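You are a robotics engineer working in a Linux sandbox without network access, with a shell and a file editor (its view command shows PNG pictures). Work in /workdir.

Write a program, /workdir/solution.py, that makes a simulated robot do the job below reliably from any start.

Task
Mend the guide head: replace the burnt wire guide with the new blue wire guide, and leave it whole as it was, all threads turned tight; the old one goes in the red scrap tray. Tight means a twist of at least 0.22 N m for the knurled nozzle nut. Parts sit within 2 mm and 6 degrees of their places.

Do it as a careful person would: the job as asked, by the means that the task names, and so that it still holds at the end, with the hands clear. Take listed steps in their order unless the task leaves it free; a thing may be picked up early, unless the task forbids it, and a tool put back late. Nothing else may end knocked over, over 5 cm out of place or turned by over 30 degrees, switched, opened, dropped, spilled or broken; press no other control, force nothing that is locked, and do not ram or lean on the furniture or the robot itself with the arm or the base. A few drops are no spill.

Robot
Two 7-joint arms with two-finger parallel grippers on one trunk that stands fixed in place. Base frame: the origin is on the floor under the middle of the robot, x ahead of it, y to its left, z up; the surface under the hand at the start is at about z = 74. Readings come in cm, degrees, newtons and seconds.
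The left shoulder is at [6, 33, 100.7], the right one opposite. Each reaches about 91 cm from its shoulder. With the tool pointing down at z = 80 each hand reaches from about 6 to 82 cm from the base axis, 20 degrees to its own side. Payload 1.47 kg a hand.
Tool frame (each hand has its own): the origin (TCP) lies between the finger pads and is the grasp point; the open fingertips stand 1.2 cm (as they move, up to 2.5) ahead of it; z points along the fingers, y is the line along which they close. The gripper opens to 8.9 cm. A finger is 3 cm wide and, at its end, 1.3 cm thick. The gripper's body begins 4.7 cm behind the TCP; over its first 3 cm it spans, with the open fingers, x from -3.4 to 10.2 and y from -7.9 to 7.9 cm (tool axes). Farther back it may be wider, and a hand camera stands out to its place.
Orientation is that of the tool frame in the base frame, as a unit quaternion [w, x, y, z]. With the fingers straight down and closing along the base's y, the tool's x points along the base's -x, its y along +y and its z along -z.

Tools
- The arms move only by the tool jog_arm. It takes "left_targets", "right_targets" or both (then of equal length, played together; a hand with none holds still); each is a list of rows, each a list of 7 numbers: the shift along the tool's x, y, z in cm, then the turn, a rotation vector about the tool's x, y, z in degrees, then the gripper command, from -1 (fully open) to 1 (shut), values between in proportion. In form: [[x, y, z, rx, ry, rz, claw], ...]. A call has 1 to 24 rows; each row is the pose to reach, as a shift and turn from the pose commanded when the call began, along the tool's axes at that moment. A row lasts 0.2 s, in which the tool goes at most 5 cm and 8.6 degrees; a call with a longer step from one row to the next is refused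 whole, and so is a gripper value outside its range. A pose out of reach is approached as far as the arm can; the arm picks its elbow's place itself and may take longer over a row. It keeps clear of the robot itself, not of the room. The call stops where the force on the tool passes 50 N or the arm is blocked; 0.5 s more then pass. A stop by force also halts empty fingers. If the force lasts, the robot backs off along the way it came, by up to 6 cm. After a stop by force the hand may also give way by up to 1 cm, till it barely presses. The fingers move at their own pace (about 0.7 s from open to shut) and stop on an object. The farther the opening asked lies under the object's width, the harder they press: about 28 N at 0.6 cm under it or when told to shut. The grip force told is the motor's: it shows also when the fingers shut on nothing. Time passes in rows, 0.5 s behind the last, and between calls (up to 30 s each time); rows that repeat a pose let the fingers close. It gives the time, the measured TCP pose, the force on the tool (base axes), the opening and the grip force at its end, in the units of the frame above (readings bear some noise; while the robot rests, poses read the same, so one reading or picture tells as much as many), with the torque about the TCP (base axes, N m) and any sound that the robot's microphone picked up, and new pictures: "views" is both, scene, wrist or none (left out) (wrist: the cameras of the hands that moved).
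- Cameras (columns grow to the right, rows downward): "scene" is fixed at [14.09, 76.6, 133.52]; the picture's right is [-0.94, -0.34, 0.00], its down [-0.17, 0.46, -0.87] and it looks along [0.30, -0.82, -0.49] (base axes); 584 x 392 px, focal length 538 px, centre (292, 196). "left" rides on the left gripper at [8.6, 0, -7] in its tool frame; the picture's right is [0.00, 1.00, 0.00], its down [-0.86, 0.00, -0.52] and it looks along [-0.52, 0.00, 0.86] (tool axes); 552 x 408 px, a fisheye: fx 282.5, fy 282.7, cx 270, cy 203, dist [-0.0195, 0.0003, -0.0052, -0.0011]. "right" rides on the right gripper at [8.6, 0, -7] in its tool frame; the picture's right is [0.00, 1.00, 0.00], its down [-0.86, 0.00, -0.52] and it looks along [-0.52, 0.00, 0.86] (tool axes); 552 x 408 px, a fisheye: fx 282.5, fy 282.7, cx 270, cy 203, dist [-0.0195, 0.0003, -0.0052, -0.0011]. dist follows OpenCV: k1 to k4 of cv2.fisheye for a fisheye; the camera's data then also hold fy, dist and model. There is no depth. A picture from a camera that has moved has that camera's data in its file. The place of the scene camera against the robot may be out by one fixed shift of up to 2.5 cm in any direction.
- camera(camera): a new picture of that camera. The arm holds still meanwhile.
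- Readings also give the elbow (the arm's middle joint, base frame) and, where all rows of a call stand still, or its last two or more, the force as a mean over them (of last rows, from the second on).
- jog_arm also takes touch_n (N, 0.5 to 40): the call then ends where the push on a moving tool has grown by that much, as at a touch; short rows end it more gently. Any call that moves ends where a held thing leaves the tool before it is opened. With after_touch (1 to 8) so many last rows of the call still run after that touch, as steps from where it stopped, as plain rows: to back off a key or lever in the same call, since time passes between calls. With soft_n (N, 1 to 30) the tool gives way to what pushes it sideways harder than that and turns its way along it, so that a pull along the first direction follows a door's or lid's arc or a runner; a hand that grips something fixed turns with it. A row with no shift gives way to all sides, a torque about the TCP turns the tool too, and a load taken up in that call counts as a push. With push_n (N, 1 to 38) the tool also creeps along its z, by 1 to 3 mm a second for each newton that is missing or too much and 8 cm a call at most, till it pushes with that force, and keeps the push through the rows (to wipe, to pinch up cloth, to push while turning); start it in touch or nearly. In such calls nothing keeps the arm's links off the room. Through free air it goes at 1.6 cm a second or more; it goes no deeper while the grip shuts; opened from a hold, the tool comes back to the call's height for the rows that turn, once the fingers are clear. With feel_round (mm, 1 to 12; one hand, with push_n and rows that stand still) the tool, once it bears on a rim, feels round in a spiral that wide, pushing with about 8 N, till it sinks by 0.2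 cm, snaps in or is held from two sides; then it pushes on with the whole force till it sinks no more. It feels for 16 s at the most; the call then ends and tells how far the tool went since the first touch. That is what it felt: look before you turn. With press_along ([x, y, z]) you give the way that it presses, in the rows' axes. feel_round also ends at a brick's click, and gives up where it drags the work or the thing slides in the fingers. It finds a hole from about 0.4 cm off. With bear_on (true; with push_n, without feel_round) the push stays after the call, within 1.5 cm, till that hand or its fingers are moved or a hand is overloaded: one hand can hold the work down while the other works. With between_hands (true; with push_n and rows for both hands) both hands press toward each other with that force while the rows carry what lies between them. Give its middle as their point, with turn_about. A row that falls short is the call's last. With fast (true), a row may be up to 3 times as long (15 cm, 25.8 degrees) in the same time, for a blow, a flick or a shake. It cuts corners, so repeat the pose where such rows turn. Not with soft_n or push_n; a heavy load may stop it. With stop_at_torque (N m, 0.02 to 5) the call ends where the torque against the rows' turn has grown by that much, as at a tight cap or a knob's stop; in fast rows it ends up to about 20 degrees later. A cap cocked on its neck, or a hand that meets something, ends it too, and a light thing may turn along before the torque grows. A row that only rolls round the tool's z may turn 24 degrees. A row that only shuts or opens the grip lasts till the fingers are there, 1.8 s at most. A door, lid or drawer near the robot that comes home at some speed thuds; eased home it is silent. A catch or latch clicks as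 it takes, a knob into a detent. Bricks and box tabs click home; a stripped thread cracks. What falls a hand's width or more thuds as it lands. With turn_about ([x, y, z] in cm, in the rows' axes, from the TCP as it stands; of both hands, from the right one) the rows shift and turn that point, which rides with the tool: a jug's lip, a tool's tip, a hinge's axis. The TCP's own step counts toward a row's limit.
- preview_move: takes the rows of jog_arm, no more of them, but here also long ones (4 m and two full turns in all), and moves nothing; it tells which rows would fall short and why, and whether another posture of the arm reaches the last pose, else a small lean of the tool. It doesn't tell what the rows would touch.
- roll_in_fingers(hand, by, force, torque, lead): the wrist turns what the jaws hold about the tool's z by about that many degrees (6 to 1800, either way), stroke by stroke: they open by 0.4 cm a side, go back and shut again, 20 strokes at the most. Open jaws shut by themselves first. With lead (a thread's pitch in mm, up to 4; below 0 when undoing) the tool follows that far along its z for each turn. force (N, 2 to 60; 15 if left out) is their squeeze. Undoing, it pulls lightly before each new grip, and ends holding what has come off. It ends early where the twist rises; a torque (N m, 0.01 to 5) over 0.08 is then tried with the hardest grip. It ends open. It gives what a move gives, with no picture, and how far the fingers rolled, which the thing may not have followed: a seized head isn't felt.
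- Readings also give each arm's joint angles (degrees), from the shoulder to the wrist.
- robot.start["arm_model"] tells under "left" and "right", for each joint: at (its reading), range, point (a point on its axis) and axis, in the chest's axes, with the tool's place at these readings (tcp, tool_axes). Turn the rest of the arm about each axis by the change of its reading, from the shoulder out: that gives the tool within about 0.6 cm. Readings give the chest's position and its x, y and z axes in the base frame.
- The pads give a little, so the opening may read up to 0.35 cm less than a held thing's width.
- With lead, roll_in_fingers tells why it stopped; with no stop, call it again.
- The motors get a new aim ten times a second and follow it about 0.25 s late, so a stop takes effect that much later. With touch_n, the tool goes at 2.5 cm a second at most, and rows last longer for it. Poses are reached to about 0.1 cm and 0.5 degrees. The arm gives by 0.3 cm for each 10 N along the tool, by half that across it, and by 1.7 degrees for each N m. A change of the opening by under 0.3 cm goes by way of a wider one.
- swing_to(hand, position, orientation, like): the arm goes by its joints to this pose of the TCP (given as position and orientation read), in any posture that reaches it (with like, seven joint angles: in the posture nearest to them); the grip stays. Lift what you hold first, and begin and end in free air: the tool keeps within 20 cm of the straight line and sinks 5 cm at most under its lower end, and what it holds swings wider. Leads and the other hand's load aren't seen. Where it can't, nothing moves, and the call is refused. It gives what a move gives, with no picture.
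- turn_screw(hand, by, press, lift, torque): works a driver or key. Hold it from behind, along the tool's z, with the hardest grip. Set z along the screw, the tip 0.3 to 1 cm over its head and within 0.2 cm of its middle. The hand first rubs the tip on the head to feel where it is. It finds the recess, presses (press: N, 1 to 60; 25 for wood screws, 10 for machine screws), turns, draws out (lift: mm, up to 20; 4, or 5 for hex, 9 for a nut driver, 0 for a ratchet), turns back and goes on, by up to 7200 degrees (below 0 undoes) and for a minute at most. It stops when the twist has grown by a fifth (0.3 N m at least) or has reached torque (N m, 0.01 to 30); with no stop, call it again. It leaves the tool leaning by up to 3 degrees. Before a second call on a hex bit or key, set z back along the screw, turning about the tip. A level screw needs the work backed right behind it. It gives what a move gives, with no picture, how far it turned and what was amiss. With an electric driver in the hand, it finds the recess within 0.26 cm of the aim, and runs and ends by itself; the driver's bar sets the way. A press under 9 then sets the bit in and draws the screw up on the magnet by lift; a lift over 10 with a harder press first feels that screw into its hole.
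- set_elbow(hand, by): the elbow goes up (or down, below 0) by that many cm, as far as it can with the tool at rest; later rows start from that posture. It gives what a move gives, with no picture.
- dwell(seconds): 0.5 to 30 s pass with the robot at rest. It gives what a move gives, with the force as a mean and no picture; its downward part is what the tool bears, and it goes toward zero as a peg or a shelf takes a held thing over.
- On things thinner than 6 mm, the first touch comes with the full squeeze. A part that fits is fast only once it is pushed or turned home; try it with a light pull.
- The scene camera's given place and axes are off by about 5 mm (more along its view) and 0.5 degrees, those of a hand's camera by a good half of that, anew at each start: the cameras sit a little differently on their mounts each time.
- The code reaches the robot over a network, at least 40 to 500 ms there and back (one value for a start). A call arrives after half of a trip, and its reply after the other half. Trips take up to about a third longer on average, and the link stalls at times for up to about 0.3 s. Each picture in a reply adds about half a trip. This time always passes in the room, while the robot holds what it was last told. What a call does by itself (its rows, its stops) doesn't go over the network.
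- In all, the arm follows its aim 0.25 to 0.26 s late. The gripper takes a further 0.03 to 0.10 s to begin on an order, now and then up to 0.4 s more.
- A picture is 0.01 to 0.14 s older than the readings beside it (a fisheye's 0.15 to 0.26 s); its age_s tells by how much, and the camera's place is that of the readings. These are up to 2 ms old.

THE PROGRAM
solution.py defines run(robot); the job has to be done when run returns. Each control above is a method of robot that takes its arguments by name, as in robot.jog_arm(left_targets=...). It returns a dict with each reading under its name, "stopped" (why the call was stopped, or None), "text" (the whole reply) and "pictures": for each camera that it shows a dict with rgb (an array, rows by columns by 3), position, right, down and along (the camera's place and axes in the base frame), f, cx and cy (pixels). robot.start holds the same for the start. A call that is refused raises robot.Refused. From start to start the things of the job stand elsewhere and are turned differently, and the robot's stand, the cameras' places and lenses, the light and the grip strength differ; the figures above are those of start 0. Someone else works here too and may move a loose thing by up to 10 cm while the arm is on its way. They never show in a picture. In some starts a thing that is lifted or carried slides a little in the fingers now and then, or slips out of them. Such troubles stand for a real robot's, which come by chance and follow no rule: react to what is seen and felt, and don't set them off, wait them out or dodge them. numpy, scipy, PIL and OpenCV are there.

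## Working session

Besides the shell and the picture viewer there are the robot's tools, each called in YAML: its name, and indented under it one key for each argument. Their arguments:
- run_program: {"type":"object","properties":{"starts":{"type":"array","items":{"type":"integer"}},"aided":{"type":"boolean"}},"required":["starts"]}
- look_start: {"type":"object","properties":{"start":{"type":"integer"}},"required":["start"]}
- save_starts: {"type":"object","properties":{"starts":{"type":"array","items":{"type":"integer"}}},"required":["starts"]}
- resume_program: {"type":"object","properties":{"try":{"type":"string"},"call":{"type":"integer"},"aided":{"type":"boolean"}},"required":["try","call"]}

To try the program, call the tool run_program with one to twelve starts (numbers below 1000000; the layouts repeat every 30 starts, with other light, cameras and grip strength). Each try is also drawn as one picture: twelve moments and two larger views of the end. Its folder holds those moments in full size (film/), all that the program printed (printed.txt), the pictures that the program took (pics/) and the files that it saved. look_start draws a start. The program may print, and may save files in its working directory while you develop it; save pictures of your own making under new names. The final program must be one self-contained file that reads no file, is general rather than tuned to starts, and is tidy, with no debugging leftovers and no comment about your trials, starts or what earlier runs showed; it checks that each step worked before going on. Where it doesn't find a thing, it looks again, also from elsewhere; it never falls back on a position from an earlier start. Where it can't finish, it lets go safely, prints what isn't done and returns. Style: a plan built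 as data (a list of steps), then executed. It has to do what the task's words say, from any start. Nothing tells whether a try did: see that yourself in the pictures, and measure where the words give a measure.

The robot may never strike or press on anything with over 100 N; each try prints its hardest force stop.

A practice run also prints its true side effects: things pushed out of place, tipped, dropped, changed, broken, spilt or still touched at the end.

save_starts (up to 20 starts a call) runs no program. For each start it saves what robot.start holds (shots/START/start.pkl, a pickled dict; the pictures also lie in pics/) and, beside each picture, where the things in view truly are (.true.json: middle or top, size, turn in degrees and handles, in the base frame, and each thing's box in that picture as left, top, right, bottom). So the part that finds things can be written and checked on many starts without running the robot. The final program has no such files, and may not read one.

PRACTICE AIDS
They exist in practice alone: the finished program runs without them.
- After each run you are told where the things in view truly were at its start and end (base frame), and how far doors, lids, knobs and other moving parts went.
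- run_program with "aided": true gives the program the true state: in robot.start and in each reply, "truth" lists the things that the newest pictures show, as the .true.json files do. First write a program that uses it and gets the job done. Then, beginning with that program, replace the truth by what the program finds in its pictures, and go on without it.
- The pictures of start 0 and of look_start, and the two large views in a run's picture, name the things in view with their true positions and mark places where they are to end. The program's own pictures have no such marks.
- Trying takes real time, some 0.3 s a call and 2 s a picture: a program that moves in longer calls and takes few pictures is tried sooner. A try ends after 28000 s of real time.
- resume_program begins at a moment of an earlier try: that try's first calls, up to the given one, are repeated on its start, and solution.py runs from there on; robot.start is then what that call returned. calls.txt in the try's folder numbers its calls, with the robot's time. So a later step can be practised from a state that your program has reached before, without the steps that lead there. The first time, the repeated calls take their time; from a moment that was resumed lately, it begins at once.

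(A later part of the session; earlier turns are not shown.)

```bash
cd /workdir; cat src/4_map.py; cat dev/harness.py dev/drops.py dev/d2.py; cat sm.py lc.py
```

```text
CELL = 0.25


def disc(radius):
    size = 2 * round(radius / CELL) + 1
    return cv2.getStructuringElement(cv2.MORPH_ELLIPSE, (size, size))


def distance_from(mask):
    return ndimage.distance_transform_edt(~mask) * CELL


def depth_in(mask, origin):
    """How much of the shortest way from `origin` to each cell leads through `mask`."""
    distance, nearest = ndimage.distance_transform_edt(~origin, return_indices=True)
    cells = np.indices(mask.shape)
    ways = ((cells + share * (nearest - cells)).round().astype(int) for share in np.linspace(0, 1, 50))
    return CELL * distance * np.mean([mask[tuple(way)] for way in ways], axis=0)


def largest_patch(mask):
    labels, count = ndimage.label(mask)
    return labels == 1 + np.bincount(labels.ravel())[1:].argmax() if count else mask


def rectangle(centre, yaw, half_x, half_y):
    corners = np.array([(-1, -1, 0), (1, -1, 0), (1, 1, 0), (-1, 1, 0)]) * (half_x, half_y, 0)
    return centre + corners @ turn_z(yaw).T


def enclose(points):
    """Middle, size and yaw of the smallest rectangle round level points."""
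    middle, size, yaw = cv2.minAreaRect(points[:, :2].astype(np.float32))
    return np.r_[middle, points[0, 2]], np.array(size), yaw


def surface_points(part, pose):
    """Points round all the rims of a part."""
    first = unit(np.cross(pose.axis, (0.48, 0.64, 0.6)))
    angles = np.radians(np.arange(0, 360, 10))[:, None]
    ring = np.cos(angles) * first + np.sin(angles) * np.cross(pose.axis, first)
    return np.vstack([pose.at(z) + r * ring for r, z, _ in part.outline])


def board_points(view, centre):
    """Where the view shows the blue board, as points at the height of `centre`."""
    grid = level_grid(centre, 60, 0.5)
    blue = view.sample(view.likeness("board"), grid) > 0.5
    return grid[largest_patch(ndimage.binary_opening(blue, iterations=4))]


def find_tray(views, centre):
    """The red tray's middle and the yaw of its long side, or None."""
    grid, found = level_grid(centre, 45, CELL), []
    for view in views:
        redness = view.likeness("red") - view.likeness("burnt")
        red = [view.sample(redness, grid + z * UP) > 0.25 for z in (0, 2.4)]
        patch = largest_patch(ndimage.binary_closing(red[0], iterations=2)
                              & ndimage.binary_closing(red[1], iterations=2))
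        if patch.sum() * CELL ** 2 > 40:
            middle, size, yaw = enclose(grid[patch])
            misfit = abs(max(size) - 9.8) + abs(min(size) - 7.8)
            found.append((misfit, middle, yaw + 90 * (size[0] < size[1])))
    misfit, *tray = min(found, key=lambda entry: entry[0], default=(np.inf,))
    return tray if misfit < 2.5 else None


def shows_tray(view, tray):
    """Whether the view shows red, and no bare ground, where the tray should be."""
    middle, yaw = tray
    floor = middle + (level_grid(np.zeros(3), 1, 0.05) * (4.4, 3.4, 0)) @ turn_z(yaw).T
    red, board, bench = (np.mean([view.sample(view.likeness(colour), floor + z * UP) > 0.5 for z in (0, 2)])
                         for colour in ("red", "board", "bench"))
    return red > 0.3 and board + bench < 0.03


class Ground:
    """The board, the bench and the unnamed things on them, as heights on a grid round the head."""

    def __init__(self, views, head, tray, poses):
        self.grid = level_grid(head.foot, 45, CELL)
        self.z = head.foot[2]
        blue, green = (np.any([view.sample(view.likeness(colour), grid) > 0.5 for view in views], axis=0)
                       for colour, grid in (("board", self.grid), ("bench", self.grid - UP)))
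        middle, size, yaw = enclose(self.grid[largest_patch(ndimage.binary_opening(blue, iterations=4))])
        self.board = self.footprint(rectangle(middle, yaw, *size / 2))
        self.level = np.where(self.board, self.z, self.z - 1).astype(np.float32)
        *plate, thickness = HEAD_BLOCKS[0]
        under_head = self.footprint(rectangle(head.foot, head.yaw, *plate))
        # The robot's stand is level with the bench, and a part may sink into the gap between them.
        stand = (self.grid[..., 0] < 21) & ~self.board
        self.solid = cv2.erode(self.level + thickness * under_head - stand, disc(1))
        known = stand | (distance_from(under_head) < 1.3)
        behind_tray = np.zeros_like(known)
        if tray:
            rim = rectangle(*tray, 5.6, 4.6)
            known |= self.footprint(rim)
            for view in views:
                behind_tray |= self.shadow(np.vstack([rim, rim + 2.6 * UP]), view.origin)
        for part, pose in poses.items():
            points = surface_points(part, pose)
            known |= np.all([self.shadow(points, view.origin) for view in views], axis=0)
        self.taken = ndimage.binary_opening(~(blue | green | known), iterations=2)
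        # Things on the board are low; off it they may rise steeply, as the standing leaflet does.
        rise = 1.9 + 2.75 * depth_in(self.taken, self.board).clip(0, 9) * ~behind_tray
        self.heights = np.where(self.taken, self.z + rise, self.level).astype(np.float32)

    def cells(self, points):
        """Row and column of each point."""
        index = ((points - self.grid[0, 0]) / CELL).round().astype(int).clip(0, len(self.grid) - 1)
        return index[..., 1], index[..., 0]

    def footprint(self, points):
        mask = np.zeros(self.grid.shape[:2], np.uint8)
        cv2.fillConvexPoly(mask, cv2.convexHull(np.c_[self.cells(points)[::-1]].astype(np.int32)), 1)
        return mask > 0

    def shadow(self, points, eye):
        """The cells that `points` hide from `eye`, with a margin."""
        cast = eye + (points - eye) * ((eye[2] - self.z) / (eye[2] - points[:, 2:]))
        return cv2.dilate(self.footprint(cast).astype(np.uint8), disc(0.75)) > 0


def lattice(xs, ys, zs, step):
    ticks = [np.linspace(low, high, int(np.ceil((high - low) / step)) + 1) for low, high in (xs, ys, zs)]
    return np.stack(np.meshgrid(*ticks), -1).reshape(-1, 3)


@lru_cache(maxsize=None)
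def hand_points(opening):
    """Points that fill the fingertips, and points that fill the rest of the hand, in the tool frame."""
    tip, inner = fingertip_reach(opening), opening / 2
    tips = lattice((-1.5, 1.5), (inner, inner + 1.3), (tip - 2.5, tip), 0.5)
    links = lattice((-1.5, 1.5), (inner, inner + 3.2), (-4.7, tip - 2.5), 1.1)
    body = lattice((-3.4, 10.2), (-7.9, 7.9), (-7.7, -4.7), 1.5)
    back = lattice((-5.2, 11.0), (-7.9, 7.9), (-12.0, -8.0), 2.0)
    wrist = lattice((-5.5, 5.5), (-5.5, 5.5), (-28.0, -14.0), 2.8)
    return np.vstack([tips, tips * (1, -1, 1)]), np.vstack([links, links * (1, -1, 1), body, back, wrist])


class Obstacles:
    """The ground with the head, the tray and the given parts on it."""

    def __init__(self, ground, head, tray, poses):
        self.ground = ground
        self.heights = ground.heights.copy()
        self.grown = {}
        for half_x, half_y, height in HEAD_BLOCKS:
            self.add(ground.footprint(rectangle(head.foot, head.yaw, half_x, half_y)), ground.z + height)
        if tray:
            outer, inner, middle = (ground.footprint(rectangle(*tray, 5 - inset, 4 - inset))
                                    for inset in (0, 0.6, 3))
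            self.add(outer & ~inner, ground.z + (2.6 if ground.board[middle].all() else 3.3))
        for part, pose in poses.items():
            points = surface_points(part, pose)
            self.add(ground.footprint(points), points[:, 2].max())

    def add(self, mask, height):
        self.heights[mask] = np.maximum(self.heights[mask], height)

    def gap(self, points, margin):
        """How far the points stay over everything within `margin` of them."""
        if margin not in self.grown:
            self.grown[margin] = cv2.dilate(self.heights, disc(margin))
        return (points[:, 2] - self.grown[margin][self.ground.cells(points)]).min()

    def bears(self, points):
        """Whether a part with these points neither floats nor is sunk in the ground or the head's foot."""
        sunk = (self.ground.solid[self.ground.cells(points)] - points[:, 2]).max()
        return self.gap(points, 0.25) < 0.9 and sunk < 0.5

    def hand_gap(self, stance, opening, margin):
        tips, rest = (stance.position + points @ stance.axes.T for points in hand_points(round(opening, 1)))
        return min(self.gap(tips, margin), self.gap(rest, margin + 0.5) - 0.3)

    def room(self, stance, opening):
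        """The widest sideways margin that the hand has in a stance; 0 if it does not fit."""
        room = 0
        for margin in (0.25, 0.5, 1.0, 1.5):
            if self.hand_gap(stance, opening, margin) < 0:
                break
            room = margin
        return room

    def free_places(self, arm, head):
        """Level places with space round them, the handiest first."""
        ground = self.ground
        free = distance_from(self.heights > ground.level)
        from_edge = np.maximum(distance_from(ground.board), distance_from(~ground.board))
        from_head = np.linalg.norm((ground.grid - head.foot)[..., :2], axis=2)
        from_shoulder = np.linalg.norm((ground.grid - arm.shoulder)[..., :2], axis=2)
        cost = (from_head + 4 * (6.5 - free).clip(0) + 3 * (4.5 - from_edge).clip(0) + 10 * ~ground.board
                + 3 * (from_shoulder - 63).clip(0) + 3 * (35 - from_shoulder).clip(0))
        cost[(free < 3.5) | (from_edge < 2.5) | (from_head < 11.5) | (from_shoulder > 68)] = np.inf
        while np.isfinite(cost).any():
            cell = np.unravel_index(cost.argmin(), cost.shape)
            yield np.r_[ground.grid[cell][:2], ground.level[cell]]
            cost[np.linalg.norm(ground.grid - ground.grid[cell], axis=2) < 4] = np.inf


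def likely_places(part, views, obstacles, count):
    """The places in space where the views agree on a patch of the part's colour and size."""
    ground = obstacles.ground
    weight = np.where(distance_from(ground.board) < 8, 1, 0.6 * (distance_from(~ground.taken) < 2.5))
    weight[ground.grid[..., 0] < 14] = 0  # The robot's own body.
    named = np.where(ground.taken, ground.z, obstacles.heights).astype(np.float32)
    highest = cv2.dilate(named, disc(2)) + 3.5
    lowest = cv2.erode(np.where(ground.taken, ground.level, obstacles.heights), disc(1))
    levels, size = ground.z + np.arange(-0.4, 12.5, 0.7), min(part.width, 3) / 2 / CELL
    volume = []
    for z in levels:
        patches = []
        for view in views:
            colour = view.sample(view.likeness(part.colour), ground.grid + (z - ground.z) * UP)
            narrow, wide = (cv2.GaussianBlur(colour, (0, 0), share * size) for share in (0.6, 1.8))
            patches.append(np.sqrt((narrow - wide).clip(0)))
        volume.append(np.sort(patches, axis=0)[-3:].mean(axis=0) * weight * (lowest < z) * (z < highest))
    volume, places = np.array(volume), []
    while len(places) < count and volume.max() > 0.1:
        level, *cell = np.unravel_index(volume.argmax(), volume.shape)
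        places.append(np.r_[ground.grid[tuple(cell)][:2], levels[level]])
        near = np.linalg.norm((ground.grid - places[-1])[..., :2], axis=2) < 0.8 + part.radius
        volume[max(level - 4, 0):level + 5, near] = 0
    return places


PITCH_LIMITS = (-62, 33)


@dataclass
class Grasp:
    """A way to take a part; `put_pitch` is the pitch at which to set it down again."""
    stance: Stance
    opening: float
    width: float
    put_pitch: float
    leaves_upright: bool
    cost: float


def pinches(part, pose, yaw, pitch, lean):
    """Where the fingers can close on a part in one attitude, as (stance, width, weakness).

    Fingers along the axis take it at its grip; others at its widest or, if skew, also by its shoulder.
    """
    stance = Stance(np.zeros(3), yaw, pitch)
    if lean is not None and abs(pitch + lean) <= 15:
        reach = fingertip_reach(part.width) - 0.3
        yield stance.shifted(pose.at(part.grip_height + 0.3) - reach * stance.axes[:, 2]), part.width, 0
        return
    whole = surface_points(part, pose) @ stance.axes
    shoulder = whole.reshape(len(part.outline), -1, 3)[part.shoulder]
    for points in (whole, shoulder) if lean is None else (whole,):
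        low, high = points[:, 1].min(), points[:, 1].max()
        contacts = np.array([points[abs(points[:, 1] - end) < 0.06].mean(axis=0) for end in (low, high)])
        wider = whole[abs(whole[:, 1] - (low + high) / 2) > (high - low) / 2 + 0.05]
        play = 1.5 - abs(contacts[0, 0] - contacts[1, 0]) / 2
        for side, depth in product(np.array([-1, -0.6, 0, 0.6, 1]) * (play - 0.35), (0.27, 0.5, 0.8)):
            x, tip = contacts[:, 0].mean() + side, contacts[:, 2].max() + depth
            if not ((abs(wider[:, 0] - x) < 1.7) & (wider[:, 2] < tip + 0.2)).any():
                tcp = (x, (low + high) / 2, tip - fingertip_reach(high - low))
                yield stance.shifted(stance.axes @ tcp), high - low, 0.8 - min(depth, play - abs(side))


def square_attitudes(part, pose, first_yaw):
    """Attitudes with the fingers closing square to the part's axis, and how to set it down then.

    Each is (yaw, pitch, lean, put_pitch, leaves_upright, cost), where `lean` is the part's tilt
    toward the yaw. A part that is upside down is turned onto its side first.
    """
    standing = min(pose.tilt, 180 - pose.tilt) < 7
    for yaw in first_yaw + np.arange(0, 360, 15) if standing else (pose.bearing, pose.bearing + 180):
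        lean = np.degrees(np.arctan2(pose.axis @ heading(yaw), pose.axis[2]))
        for pitch in (*range(-60, 31, 5), *PITCH_LIMITS):
            wanted = pitch + lean
            upright = abs(wanted - np.clip(wanted, *PITCH_LIMITS)) < 0.65 * part.tipping_angle
            if not upright:
                wanted = wanted - np.copysign(90, lean) if abs(lean) > 130 else pitch
            put_pitch = np.clip(wanted, *PITCH_LIMITS)
            yield yaw, pitch, lean, put_pitch, upright, 20 * (not upright) + abs(wanted - put_pitch) / 5


def skew_attitudes(pose):
    """Attitudes at any angle to the part's axis; they only get it out of a tight spot."""
    for yaw in pose.bearing + np.arange(0, 360, 15):
        skew = abs(np.sin(2 * np.radians(angle_between(pose.axis, heading(yaw + 90)))))
        for pitch in (0, -15, 15, -30, 30):
            yield yaw, pitch, None, pitch, False, 40 + 2 * skew


def grasps(part, pose, arm, obstacles, skew=False):
    """The ways to take a part however it lies, the best first: those that can stand it up lead."""
    found = []
    attitudes = skew_attitudes(pose) if skew else square_attitudes(part, pose, arm.yaw_for(pose.foot, 50))
    for yaw, pitch, lean, put_pitch, upright, cost in attitudes:
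        cost += abs(pitch) / 20 + (pitch != 0)
        for stance, width, weakness in pinches(part, pose, yaw, pitch, lean):
            if not arm.reaches(stance) or obstacles.hand_gap(stance, width, 0) < -0.3:
                continue
            for slack in (1.6, 0.8):
                room = obstacles.room(stance, width + slack)
                if room:
                    total = cost + 3 * weakness + abs(arm.twist(stance) - 50) / 400 - 2 * min(room, slack)
                    found.append(Grasp(stance, width + slack, width, put_pitch, upright, total))
    return sorted(found, key=lambda grasp: grasp.cost)


def drags(part, pose, arm, obstacles):
    """Stances with the shut fingertips on a wedged part, each with a shift that pulls it clear."""
    points, middle = surface_points(part, pose), pose.at(part.height / 2)
    top = points[points[:, 2] > points[:, 2].max() - 0.05].mean(axis=0)
    free = distance_from(obstacles.heights > points[:, 2].min() + 0.6)
    shares = np.array([[0.3], [0.6], [1.0]])
    shifts = sorted((3.5 * heading(bearing) for bearing in range(0, 360, 15)),
                    key=lambda shift: -free[obstacles.ground.cells(middle + shares * shift)].sum())
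    offsets = sorted(level_grid(np.zeros(3), 0.9, 0.45).reshape(-1, 3), key=np.linalg.norm)
    for shift, offset, yaw in product(shifts[:6], offsets, range(0, 360, 15)):
        stance = Stance(top + turn_z(yaw) @ offset + fingertip_reach(0) * UP, yaw)
        way = [stance, *map(stance.shifted, shares * shift)]
        if all(arm.reaches(step) and obstacles.room(step, 0) for step in way):
            yield stance, shift


# ---- development harness ----
import pickle, traceback, time, builtins
_OUT=open('out.txt','w')
def log(*a):
    _OUT.write(' '.join(np.array2string(x,precision=2,suppress_small=True) if isinstance(x,np.ndarray) else (f'{x:.2f}' if isinstance(x,(float,np.floating)) else str(x)) for x in a)+'\n'); _OUT.flush()
def print(*a): log('>>',*a); builtins.print(*a)
_KEYS={'knurled':NUT,'jet':NOZZLE,'retaining':RING,'burnt':OLD_GUIDE,'blue':NEW_GUIDE}
class _Proxy:
    def __init__(s,r): s.r=r; s.start=r.start; s.Refused=r.Refused; s.calls=[]; s.truth={}; s.hook=None; s.note(r.start)
    def note(s,rep):
        for t in rep.get('truth') or []:
            if 'centre' in t and not any(x in t['name'] for x in('case','board','leaf')): s.truth[t['name'].split()[0]]=t
    def __getattr__(s,n):
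        def f(**k):
            if s.hook and n=='jog_arm': s.hook(k)
            rep=getattr(s.r,n)(**k); s.note(rep); c=dict(rep)
            c['pictures']={m:{**{a:b for a,b in P.items() if a!='rgb'},'png':cv2.imencode('.png',P['rgb'])[1]} for m,P in (rep.get('pictures') or {}).items()}
            s.calls.append((n,k,c))
            if rep.get('stopped') and 'limit' in rep['stopped']: log('   FORCE STOP',len(s.calls),rep['stopped'])
            if 'out of reach' in rep.get('text',''): log('   short',len(s.calls),[l for l in rep['text'].split('\n') if 'out of reach' in l][0][-90:])
            return rep
        return f
def _truth(part):
    t=_P.truth.get([k for k in _KEYS if _KEYS[k] is part][0]); return (np.array(t['centre']),t['tilt']) if t else (np.zeros(3),None)
def _wrap(cls,name,before=None,after=None):
    g=getattr(cls,name) if cls else globals()[name]
    def f(*a,**k):
        if before: before(*a,**k)
        t=time.time(); r=g(*a,**k)
        if after: after(r,time.time()-t,*a,**k)
        return r
    setattr(cls,name,f) if cls else globals().__setitem__(name,f)
for _n in {s[0] for s in PLAN}|{'recover'}:
    _wrap(Job,_n,lambda j,*p,_n=_n: log(f'[{len(_P.calls)}] t',j.arm.reading['time_s'],_n,j.arm.side,*[getattr(x,'name','') for x in p]))
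def _cmp(part,pose):
    c,t=_truth(part); m=pose.at(part.height/2); return ('at',m,'tilt',round(pose.tilt))+(('err',m-c,'true tilt',t) if t is not None else ())
_wrap(None,'slide_fit',after=lambda r,dt,part,pose,views,d,reach: log(f'    [{len(_P.calls)}] slide',part.name.split()[-1],len(d),reach,'q',r[0],'moved',r[1].foot-pose.foot,*_cmp(part,r[1])[4:]))
_wrap(None,'free_fit',after=lambda r,dt,part,mid,views,sp,keep: log(f'    [{len(_P.calls)}] free',sp,'q',r[0],*_cmp(part,r[1]),'dt',dt))
_wrap(None,'adjust_head',after=lambda r,dt,head,views,mount,marks,cal: log(f'    [{len(_P.calls)}] head',r[0].foot,float(r[0].yaw),'moved',r[0].foot-head.foot,'n',r[2],*((r[1]-mount,) if cal else ())))
_wrap(None,'spot_head',after=lambda r,dt,*a: log('    spot',r[0],r[1].foot,r[1].yaw))
_wrap(None,'find_tray',after=lambda r,dt,*a: log('    tray',*(r or [None]),_P.truth.get('red',{}).get('centre')))
_wrap(Job,'take',lambda j,part,g: log(f'  [{len(_P.calls)}] take',j.arm.side,g.stance.position,'twist',j.arm.twist(g.stance),'pitch',g.stance.pitch,'put',float(g.put_pitch),g.leaves_upright,'open',g.opening,'cost',float(g.cost)),lambda r,dt,j,*a: log('    hold',j.hold.local.foot,'w',j.arm.held_width))
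_wrap(Job,'put',lambda j,st,play: log(f'  [{len(_P.calls)}] put',st.position,'twist',j.arm.twist(st),'pitch',float(st.pitch)))
_wrap(Job,'held_pose',after=lambda r,dt,j,v: log('      held vs seat',r.foot-j.head.seat(j.hold.part).foot,'F',j.arm.read('contact_force')))
_wrap(Job,'twist_home',after=lambda r,dt,j: log('      torque',r,'turned',j.stroke_ends()[1]-j.arm.stance.yaw))
_wrap(Arm,'jog',lambda a,rows,views='none',**k: 'feel_round' in k and log('      FEEL ROUND'))
_run=run
def setup(): pass
def run(robot):
    global _P
    _P=_Proxy(robot); setup()
    try: _run(_P)
    except Exception:
        log(traceback.format_exc()); builtins.print('EXC',traceback.format_exc()[-400:])
    finally:
        pickle.dump((robot.start,_P.calls),open('calls.pkl','wb'))

# forced drops (development only)
import zlib
def setup():
    seed=zlib.crc32(np.array(_P.start['right_position']).tobytes())+SEED
    rng=np.random.default_rng(seed); state={'job':None,'step':None,'todo':{}}
    for step in DROPS(rng): state['todo'][step]=state['todo'].get(step,0)+1
    for _n in ('set_aside','scrap','fit'):
        _wrap(Job,_n,lambda j,p,_n=_n: state.update(job=j,step=(_n,p),n=0))
    def hook(k):
        j=state['job']
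        if not j or not j.hold or not state['todo'].get(state['step']) or 'touch_n' in k or 'push_n' in k: return
        rows=k[j.arm.side+'_targets']; far=np.linalg.norm(rows[-1][:3])
        if far<3 or rows[-1][6]<0.99: return
        if np.linalg.norm(rows[-1][:2])<2 and rng.random()<0.7: return
        if state['step'][0]=='fit' and np.linalg.norm(rows[-1][:2])>5 and rng.random()<0.3: return
        state['todo'][state['step']]-=1
        i=int(rng.integers(0,max(len(rows)-1,1))); i=(0 if state['step'][0]!='fit' else max(len(rows)-3,0)) if rng.random()<0.2 else i; claw=1-2*(j.arm.held_width+0.7)/FULL_OPENING
        while len(rows)<min(i+7,24): rows.append(list(rows[-1]))
        for r in rows[i:i+3]: r[6]=float(claw)
        log('   DROP',len(_P.calls),state['step'][1].name,'row',i,'of',len(rows),j.arm.position+j.arm.axes@np.array(rows[i][:3]))
    _P.hook=hook
SEED=7
def DROPS(rng):
    S=[('set_aside',NUT),('set_aside',NOZZLE),('set_aside',RING),('scrap',OLD_GUIDE),('fit',NEW_GUIDE),('fit',RING),('fit',NOZZLE),('fit',NUT)]
    return [S[i] for i in rng.permutation(8)[:4]]
import sys,re,glob
run=sys.argv[1]
for d in sorted(glob.glob(f'runs/{run}_start*')):
    T=open(d+'/out.txt').read().split('\n'); print('==',d, 'left' if any('take left' in l for l in T) else 'right')
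    for l in T:
        q=re.search(r'slide \w+ 2 .* q ([\d.]+)',l)
        if l.startswith('>>') or 'FEEL' in l or 'FORCE' in l or 'short' in l or 'Error' in l or 'free 20' in l or (q and float(q[1])<0.26) or ('take' in l and ('pitch 0' not in l or 'True' not in l)) or ('put [' in l and 'pitch 0.00' not in l) or 'DROP' in l or 'WEIGH' in l: print(l[:170])
    print('   torque',[l.split()[1] for l in T if 'torque' in l and '>>' not in l])
from mend import *
import pickle,re
from PIL import Image
from mont import mont
np.set_printoptions(precision=2,suppress=True,linewidth=200)
KEYS={'knurled':NUT,'jet':NOZZLE,'retaining':RING,'burnt':OLD_GUIDE,'blue':NEW_GUIDE}
class R: pass
def load(d):
    st,calls=pickle.load(open(f'runs/{d}/calls.pkl','rb')); T=open(f'runs/{d}/out.txt').read()
    side=re.findall(r'take (left|right)',T)[-1]
    r=R(); r.start=st; arm=Arm(r,side)
    m=list(re.finditer(r'\[(\d+)\] head \[(.*?)\] (\S+) moved .* n \d+ \[(.*?)\]',T))[-1]; ncal=int(m[1])
    head=Head(np.array(m[2].split(),float),float(m[3])); mount=arm.mount+np.array(m[4].split(),float)
    V={}; truth={}; TR={}
    for i,(n,k,c) in enumerate(calls):
        for t in c.get('truth') or []:
            if 'centre' in t and not any(x in t['name'] for x in('case','board','leaf')): truth[t['name'].split()[0]]=t
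        if side in c['pictures']: V[i+1]=(c['pictures'][side],np.array(c[side+'_position'])); TR[i+1]=dict(truth)
    def mk(i,bc=None):
        P,p=V[i]; v=View({**P,'rgb':cv2.imdecode(P['png'],1)},p,mount,bc); v.truth=TR[i]; v.n=i; return v
    bc=mk([i for i in V if i<=ncal][-7]).balance()
    r.head,r.arm,r.calls,r.ids,r.view,r.T=head,arm,calls,list(V),lambda i: mk(i,bc),T
    r.before=lambda n,k=3: [r.view(i) for i in [i for i in V if i<=n][-k:]]
    return r
def overlay(v,part,pose,half=2.8,size=260,draw=True,field=None):
    c=pose.at(part.height/2); uv=v.project(c); s=size/(2*half*v.picture['f']/np.linalg.norm(c-v.origin))
    src=(255*(v.rgb/255)**0.7).astype(np.uint8) if field is None else np.dstack([(255*field).clip(0,255).astype(np.uint8)]*3)
    M=np.array([[s,0,size/2-s*uv[0]],[0,s,size/2-s*uv[1]]]); im=cv2.warpAffine(src,M,(size,size),flags=cv2.INTER_CUBIC)
    if draw:
        E,T,S,C=visible_shape(part,pose,v.origin)
        for q in (v.project(c+E)-uv)*s+size/2: cv2.circle(im,tuple(int(x) for x in q.round()),1,(255,0,0),-1)
    return im
def grid(rows,f):
    w=max(len(r) for r in rows); Image.fromarray(np.vstack([np.hstack(r+[r[0]*0]*(w-len(r))) for r in rows])).save(f)
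def ld(d,side,ncal):
    st,calls=pickle.load(open(f'runs/{d}/calls.pkl','rb')); T=open(f'runs/{d}/out.txt').read()
    r=R(); r.start=st; arm=Arm(r,side); mount=arm.mount; cur=None
    for l in T.split('\n'):
        m=re.search(r'survey (left|right)',l)
        if m: cur=m[1]
        m=re.search(r'\[(\d+)\] head \[(.*?)\] (\S+) moved .* n \d+( \[(.*?)\])?',l)
        if m and cur==side and int(m[1])<=ncal:
            head=Head(np.array(m[2].split(),float),float(m[3])); cal=bool(m[4])
            if cal: mount=mount+np.array(m[5].split(),float)
    ids=[i+1 for i,(n,k,c) in enumerate(calls) if side in (c.get('pictures') or {})]
    def mk(i,bc=None):
        c=calls[i-1][2]; P=c['pictures'][side]; return View({**P,'rgb':cv2.imdecode(P['png'],1)},np.array(c[side+'_position']),mount,bc)
    S=[i for i in ids if i<=ncal]; S=S[-7:-3] if cal else S[-4:]; bc=mk(S[0]).balance()
    return arm,head,[mk(i,bc) for i in S],lambda n,k=3:[mk(i,bc) for i in [i for i in ids if i<=n][-k:]]
```

```bash
cd /workdir; cat src/2_vision.py; ls runs/037_start28 runs/037_start3
```

```text
def read_pixels(image, pixels):
    return cv2.remap(image, np.ascontiguousarray(pixels, np.float32), None, cv2.INTER_LINEAR)


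class View:
    """A hand camera's picture, placed by the tool's position and the camera's mount."""

    def __init__(self, picture, tcp, mount, board_colour=None):
        self.picture = picture
        self.tcp = tcp
        self.board_colour = board_colour
        self.rgb = np.asarray(picture["rgb"], np.float32)
        self.given_axes = np.array([picture[key] for key in ("right", "down", "along")])
        self.fields = {}
        self.place(mount)

    def place(self, mount):
        """`mount` is the shift from the TCP and the turn of the camera, in its own axes."""
        self.origin = self.tcp + mount[:3] @ self.given_axes
        self.axes = Rotation.from_rotvec(mount[3:], degrees=True).as_matrix() @ self.given_axes

    def project(self, points):
        lens = self.picture
        local = (points - self.origin) @ self.axes.T
        off_axis = np.hypot(local[..., 0], local[..., 1]) + 1e-9
        angle = np.arctan2(off_axis, local[..., 2])
        bent = angle * np.polyval([*lens["dist"][::-1], 1.0], np.minimum(angle, 1.3) ** 2)
        scale = (bent / off_axis)[..., None] * (lens["f"], lens["fy"])
        return local[..., :2] * scale + (lens["cx"], lens["cy"])

    def sample(self, image, points):
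        """The values of `image` where a rows x columns array of points shows; 0 outside it."""
        return read_pixels(image, self.project(points))

    @cached_property
    def logs(self):
        red, green, blue = np.log(cv2.GaussianBlur(self.rgb, (0, 0), 0.7) + 4).transpose(2, 0, 1)
        return np.dstack([green, red - green, blue - green])

    def balance(self):
        """Takes the board's colour from this picture, by way of the green bench round it."""
        logs = self.logs[self.logs[..., 0] > 3.6]
        green = logs[logs[:, 1] + logs[:, 2] < -0.14]
        guess = np.median(green, axis=0) - COLOURS["bench"][0] + COLOURS["board"][0]
        blue = logs[np.linalg.norm((logs - guess)[:, 1:], axis=1) < 0.08]
        self.board_colour = np.median(blue, axis=0) if len(blue) > 2000 else guess
        return self.board_colour

    def likeness(self, colour):
        """How well each pixel fits one of COLOURS, from 0 to 1."""
        if colour not in self.fields:
            mean, spread = COLOURS[colour]
            balanced = self.logs - self.board_colour + COLOURS["board"][0]
            distance = (((balanced - mean) / spread) ** 2).sum(axis=2)
            self.fields[colour] = (1 / (1 + (distance / 4) ** 2)).astype(np.float32)
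        return self.fields[colour]

    @cached_property
    def ground_likeness(self):
        return np.max([self.likeness(colour) for colour in ("board", "bench", "red")], axis=0)

    def edges(self, blur):
        """Edges as a field of doubled-angle vectors whose length tends to 1 at strong ones."""
        if blur not in self.fields:
            smooth = cv2.GaussianBlur(self.rgb, (0, 0), 0.7)
            level = cv2.GaussianBlur(self.rgb.mean(axis=2), (0, 0), 4) + 25
            dy, dx = np.gradient(smooth, axis=(0, 1)) / level[..., None]
            xx, xy, yy = (dx * dx).mean(axis=2), (dx * dy).mean(axis=2), (dy * dy).mean(axis=2)
            strength = xx + yy + 1e-9
            crest = np.maximum(cv2.dilate(strength, np.ones((3, 3), np.uint8)), strength)
            field = np.dstack([xx - yy, 2 * xy]) / (crest + 0.03 ** 2)[..., None]
            if blur:
                field = cv2.GaussianBlur(field, (0, 0), blur) * np.sqrt(1 + blur ** 2)
            self.fields[blur] = field
        return self.fields[blur]


def level_grid(centre, half, step):
    """Points of a level square round `centre`: x along the columns, y along the rows."""
    ticks = np.arange(-round(half / step), round(half / step) + 1) * step
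    x, y = np.meshgrid(ticks, ticks)
    return centre + np.dstack([x, y, np.zeros_like(x)])


def match_mark(view, centre, shades, reach, step):
    """Correlation of a round mark with the picture over a level square round `centre`."""
    margin = round(shades[-1][0] / step) * step
    radius = np.linalg.norm(level_grid(np.zeros(3), margin, step), axis=2)
    pattern = np.full(radius.shape, shades[-1][1])
    for edge, shade in shades[-2::-1]:
        pattern += (shade - pattern) * (0.5 + 0.5 * np.tanh((edge - radius) / 0.06))
    inside = radius <= shades[-1][0]
    pattern = np.where(inside, pattern - pattern[inside].mean(), 0)
    image = view.sample(view.rgb.mean(axis=2), level_grid(centre, reach + margin, step))

    def slide(values, kernel):
        return cv2.matchTemplate(values, kernel.astype(np.float32), cv2.TM_CCORR)

    variance = slide(image ** 2, inside) / inside.sum() - (slide(image, inside) / inside.sum()) ** 2
    noise = 4.0 ** 2
    return slide(image, pattern) / np.sqrt((variance + noise) * inside.sum() * (pattern ** 2).sum())


def find_mark(view, centre, shades, reach):
    """The pixel of a round mark near `centre`, or None."""
    step = 0.03
    reach = round(reach / step) * step
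    scores = match_mark(view, centre, shades, reach, step)
    if scores.max() < 0.62:
        return None
    peak = np.maximum(scores - scores.max() + 0.05, 0)
    grid = level_grid(centre, reach, step)
    return view.project((grid * peak[..., None]).sum(axis=(0, 1)) / peak.sum())


@dataclass
class Head:
    foot: np.ndarray
    yaw: float

    def point(self, place):
        return self.foot + turn_z(self.yaw) @ place

    def seat(self, part):
        return Pose(self.foot + part.seat_height * UP, UP)


def spot_head(view, centre, reach):
    """The best fit of the head's pattern of marks near `centre`, with its score."""
    step, margin = 0.1, 7.0
    maps = {shades: cv2.dilate(match_mark(view, centre + place[2] * UP, shades, reach + margin, step),
                               np.ones((5, 5), np.uint8)).clip(0.2, 1) ** 2
            for place, shades in (HEAD_MARKS[0], HEAD_MARKS[-1])}
    grid = level_grid(centre, reach, step)
    size, best = len(grid), (0.0, None)
    for yaw in range(-90, 90, 2):
        total = 0
        for place, shades in HEAD_MARKS:
            column, row = (((turn_z(yaw) @ place)[:2] + margin) / step).round().astype(int)
            total = total + maps[shades][row:row + size, column:column + size] / len(HEAD_MARKS)
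        if total.max() > best[0]:
            best = (total.max(), Head(grid[np.unravel_index(total.argmax(), total.shape)], yaw))
    return best


def adjust_head(head, views, mount, marks, calibrate):
    """Fits the head, and with `calibrate` its height and the mount too, to the marks in views.

    Returns the head, the mount and the number of marks that agree with them.
    """
    start = np.r_[head.foot[:2], head.yaw, head.foot[2], mount]
    free = len(start) if calibrate else 3
    doubt = np.array([5, 5, 20, 1, 1, 1, 1, 1, 1, 1])[:free]

    def unpack(values):
        values = np.r_[values, start[free:]]
        for view in views:
            view.place(values[4:])
        return Head(values[[0, 1, 3]], values[2]), values[4:]

    def errors(values):
        trial, _ = unpack(values)
        misses = [view.project(trial.point(place)) - pixel for view, place, pixel in sightings]
        return np.r_[np.ravel(misses), (values - start[:free]) / doubt]

    values = start[:free]
    for reach in (1.0, 0.5, 0.3) if calibrate else (0.6, 0.3):
        head, _ = unpack(values)
        sightings = [(view, place, find_mark(view, head.point(place), shades, reach))
                     for view in views for place, shades in marks]
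        sightings = [sighting for sighting in sightings if sighting[2] is not None]
        values = least_squares(errors, values, loss="cauchy", f_scale=2 * reach).x
    misses = np.linalg.norm(errors(values)[:-free].reshape(-1, 2), axis=1)
    return (*unpack(values), int((misses < 1.2).sum()))


def visible_shape(part, pose, eye):
    """What `eye` sees of a part, from its middle: edge points, their tangents, coloured points."""
    away = eye - pose.foot
    eye_z = away @ pose.axis
    front = unit(away - eye_z * pose.axis + 1e-6)
    frame = np.array([front, np.cross(pose.axis, front), pose.axis])
    eye = frame @ away

    def round_axis(radius, height, angles):
        return np.stack(np.broadcast_arrays(radius * np.cos(angles), radius * np.sin(angles), height), -1)

    def circle(radius, spacing):
        return np.linspace(0, 2 * np.pi, round(2 * np.pi * radius / spacing), endpoint=False)

    def seen(points):
        ray = points + np.arange(0.08, 4.5, 0.08)[:, None, None] * unit(eye - points)
        row = (ray[..., 2] / 0.02 + 2.5).astype(int).clip(0, part.section.shape[0] - 1)
        column = (np.hypot(ray[..., 0], ray[..., 1]) / 0.02 + 0.5).astype(int)
        return ~part.section[row, column.clip(0, part.section.shape[1] - 1)].any(axis=0)

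    edges, tangents, spots, colours = [], [], [], []
    for (r0, z0, colour), (r1, z1, _) in zip(part.outline, part.outline[1:] + part.outline[:1]):
        angles = circle(r0, 0.3)
        edges.append(round_axis(r0, z0, angles))
        tangents.append(round_axis(1.0, 0.0, angles + np.pi / 2))
        length = np.hypot(r1 - r0, z1 - z0)
        shares = (np.arange(round(length / 0.3)) + 0.5) / max(round(length / 0.3), 1)
        graze = (r0 + (r1 - r0) * (eye_z - z0) / (z1 - z0)) / eye[0] if z1 > z0 else 2
        for angle in (np.arccos(graze), -np.arccos(graze)) if abs(graze) < 1 else ():
            edges.append(round_axis(r0 + (r1 - r0) * shares, z0 + (z1 - z0) * shares, angle))
            tangents.append(round_axis((r1 - r0) / length + 0 * shares, (z1 - z0) / length, angle))
        for share in shares[::2] + (0.5 * shares[0] if len(shares) > 1 else 0) if colour else ():
            radius = r0 + (r1 - r0) * share
            spots.append(round_axis(radius, z0 + (z1 - z0) * share, circle(radius, 0.5)))
            colours += [colour] * len(spots[-1])
    edges, tangents, spots = np.vstack(edges), np.vstack(tangents), np.vstack(spots)
    edge_seen, spot_seen, middle = seen(edges), seen(spots), part.height / 2 * UP
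    return ((edges[edge_seen] - middle) @ frame, tangents[edge_seen] @ frame,
            (spots[spot_seen] - middle) @ frame, np.array(colours)[spot_seen])


def loop_round(points, toward):
    """Points spread evenly just outside the outline that `points` have when seen along `toward`."""
    across = unit(np.cross(toward, (0.48, 0.64, 0.6)))
    angles = np.radians(np.arange(0, 361, 15))[:, None]
    directions = np.cos(angles) * across + np.sin(angles) * np.cross(toward, across)
    loop = points[(points @ directions.T).argmax(axis=0)] + 0.25 * directions
    way = np.r_[0, np.linalg.norm(np.diff(loop, axis=0), axis=1).cumsum()]
    return np.transpose([np.interp(np.linspace(0, way[-1], 36), way, values) for values in loop.T])


def rate(part, pose, view, shifts, turns, blur):
    """Rates poses shifted and turned from `pose` in two ways.

    First by how well the part's edges and colours show, then by how it stands out from what is round it.
    """
    edges, tangents, spots, colours = visible_shape(part, pose, view.origin)
    middle = pose.at(part.height / 2)
    along = unit(view.project(middle + edges + 0.02 * tangents) - view.project(middle + edges))
    wanted = np.c_[along[:, 1] ** 2 - along[:, 0] ** 2, -2 * along[:, 0] * along[:, 1]]

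    def pixels(points):
        turned = points if turns is None else points @ turns.as_matrix().transpose(0, 2, 1)
        return view.project(middle + shifts[:, None] + turned)

    def mean(image, places):
        return read_pixels(image, places).mean(axis=1) if places.size else 0

    inside, outside = pixels(spots), pixels(loop_round(edges, unit(view.origin - middle)))
    edge = (read_pixels(view.edges(blur), pixels(edges)) * wanted).sum(axis=2).mean(axis=1)
    shown = {colour: mean(view.likeness(colour), inside[:, colours == colour]) for colour in set(colours)}
    elsewhere = np.hstack([inside[:, colours != part.colour], outside])
    by_colour = shown.get(part.colour, 0) - mean(view.likeness(part.colour), elsewhere)
    by_ground = mean(view.ground_likeness, outside) - mean(view.ground_likeness, inside)
    colour = np.minimum(np.mean(list(shown.values()), axis=0), 0.8)
    return edge * (0.2 + colour), 0.3 * by_colour + 0.2 * by_ground


def score(part, pose, views, shifts=np.zeros((1, 3)), turns=None, blur=0, contrast=1):
    """The mean over `views` of both ratings; `contrast` is the weight of the second."""
    ratings = np.mean([rate(part, pose, view, shifts, turns, blur) for view in views], axis=0)
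    return ratings[0] + contrast * ratings[1]


def best_shift(part, pose, views, directions, reach, step, **options):
    """The best pose on a lattice spanned by `directions` round `pose`, with its score."""
    ticks = np.arange(-round(reach / step), round(reach / step) + 1) * step
    lattice = np.stack(np.meshgrid(*[ticks] * len(directions)), -1).reshape(-1, len(directions))
    shifts = lattice @ np.array(directions)
    scores = score(part, pose, views, shifts, **options)
    return scores.max(), Pose(pose.foot + shifts[scores.argmax()], pose.axis)


def slide_fit(part, pose, views, directions, reach):
    """Fits a part that can only have moved along `directions`, by at most `reach`."""
    _, pose = best_shift(part, pose, views, directions, reach, 0.1, blur=1, contrast=0.5)
    _, pose = best_shift(part, pose, views, directions, 0.15, 0.015, contrast=0)
    return score(part, pose, views)[0], pose


def polish(part, pose, views, rounds):
    """Improves place and axis by random trials; `rounds` holds (spread, blur) for each round."""
    random = np.random.default_rng(0)
    for spread, blur in rounds:
        trials = random.normal(size=(150, 6)) * spread
        trials[0] = 0
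        turns = Rotation.from_rotvec(40 * trials[:, 3:], degrees=True)
        scores = score(part, pose, views, trials[:, :3], turns, blur)
        best = trials[np.argsort(scores)[-4:]].mean(axis=0)
        axis = Rotation.from_rotvec(40 * best[3:], degrees=True).apply(pose.axis)
        pose = Pose(pose.at(part.height / 2) + best[:3] - part.height / 2 * axis, axis)
    return score(part, pose, views)[0], pose


def all_axes(spacing):
    axes = [UP, -UP]
    for tilt in np.radians(np.arange(1, 7) * 180 / 7):
        for turn in np.linspace(0, 2 * np.pi, round(360 * np.sin(tilt) / spacing), endpoint=False):
            axes.append(np.array([np.sin(tilt) * np.cos(turn), np.sin(tilt) * np.sin(turn), np.cos(tilt)]))
    return axes


def free_fit(part, middle, views, spacing, keep):
    """Fits a part that lies anyhow with its middle near `middle`; gives the score and the pose."""
    poses = [Pose(middle - part.height / 2 * axis, axis) for axis in all_axes(spacing)]
    rough = [best_shift(part, pose, views, np.eye(3), 0.9, 0.3, blur=2) for pose in poses]
    chosen = rough[:2] + sorted(rough[2:], key=lambda fit: -fit[0])[:keep]
    rounds = [(0.2, 2), (0.15, 1), (0.1, 1), (0.07, 1), (0.05, 0)]
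    _, pose = max((polish(part, pose, views, rounds) for _, pose in chosen), key=lambda fit: fit[0])
    return polish(part, pose, views, [(0.06, 0), (0.04, 0), (0.03, 0), (0.02, 0)])
runs/037_start28:
calls.pkl
calls.txt
film
film.png
out.txt
pics
printed.txt
solution.py

runs/037_start3:
calls.pkl
calls.txt
film
film.png
out.txt
pics
printed.txt
solution.py
```

```bash
cd /workdir; cp -r src src_v6; python sm.py 037 | grep -v short | awk '/start28/,/torque/' | head -60; echo; grep -n "scrap\|recover\|tray" runs/037_start28/out.txt | head -80
```

```text
== runs/037_start28 right
   DROP 103 nozzle nut row 8 of 15 [44.52  1.53 90.63]
>> set aside nozzle nut: the part left the fingers
   DROP 175 jet nozzle row 3 of 10 [33.09  8.41 88.52]
>> set aside jet nozzle: the part left the fingers
   DROP 249 retaining ring row 3 of 10 [39.39  7.85 88.27]
>> set aside retaining ring: the part left the fingers
>> fit retaining ring: the part left the fingers
   DROP 479 jet nozzle row 0 of 7 [33.7   8.49 89.74]
>> fit jet nozzle: the part left the fingers
>> fit nozzle nut: the part left the fingers
>> The nut bears 0.32 N m.
>> scrap burnt wire guide: the burnt wire guide is not in sight
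>> scrap burnt wire guide: the burnt wire guide is not in sight
>> scrap burnt wire guide: the burnt wire guide is not in sight
>> Done: the new guide is in the head and the burnt one in the tray.
   torque ['0.32']

4:    tray [ 53.97 -16.26  74.96] 104.04 [54.1, -16.7, 76.0]
25:[105] t 196.60 recover right 
29:    tray [ 53.96 -16.15  74.96] 102.80 [54.1, -16.7, 76.0]
55:[177] t 346.30 recover right 
59:    tray [ 53.99 -16.28  74.96] 102.99 [54.1, -16.7, 76.0]
85:[251] t 494.40 recover right 
89:    tray [ 53.92 -16.15  74.96] 102.53 [54.1, -16.7, 76.0]
106:[306] t 600.80 scrap right burnt wire guide
132:[390] t 727.60 recover right 
136:    tray None [54.1, -16.7, 76.0]
137:    tray [ 54.15 -16.53  74.96] 104.04 [54.1, -16.7, 76.0]
169:[481] t 892.00 recover right 
173:    tray None [54.1, -16.7, 76.0]
174:    tray [ 54.16 -16.53  74.96] 104.04 [54.1, -16.7, 76.0]
205:[585] t 1074.10 recover right 
209:    tray [ 54.04 -16.64  74.96] 101.31 [54.1, -16.7, 76.0]
238:[747] t 1333.30 scrap right burnt wire guide
243:    tray None [54.2, -16.7, 75.9]
244:    tray [ 54.24 -16.49  74.96] 104.04 [54.2, -16.7, 75.9]
314:>> scrap burnt wire guide: the burnt wire guide is not in sight
315:[975] t 1854.20 recover right 
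319:    tray None [54.2, -16.7, 75.9]
320:    tray [ 54.21 -16.49  74.96] 104.04 [54.2, -16.7, 75.9]
321:[995] t 1900.40 scrap right burnt wire guide
392:>> scrap burnt wire guide: the burnt wire guide is not in sight
393:[1201] t 2389.40 recover right 
397:    tray [ 54.15 -16.26  74.96] 104.04 [54.2, -16.7, 75.9]
398:[1213] t 2420.70 scrap right burnt wire guide
473:>> scrap burnt wire guide: the burnt wire guide is not in sight
474:[1429] t 2937.00 recover right 
478:    tray [ 54.14 -16.3   74.96] 104.04 [54.2, -16.7, 75.9]
479:[1441] t 2968.60 scrap right burnt wire guide
512:>> Done: the new guide is in the head and the burnt one in the tray.
```

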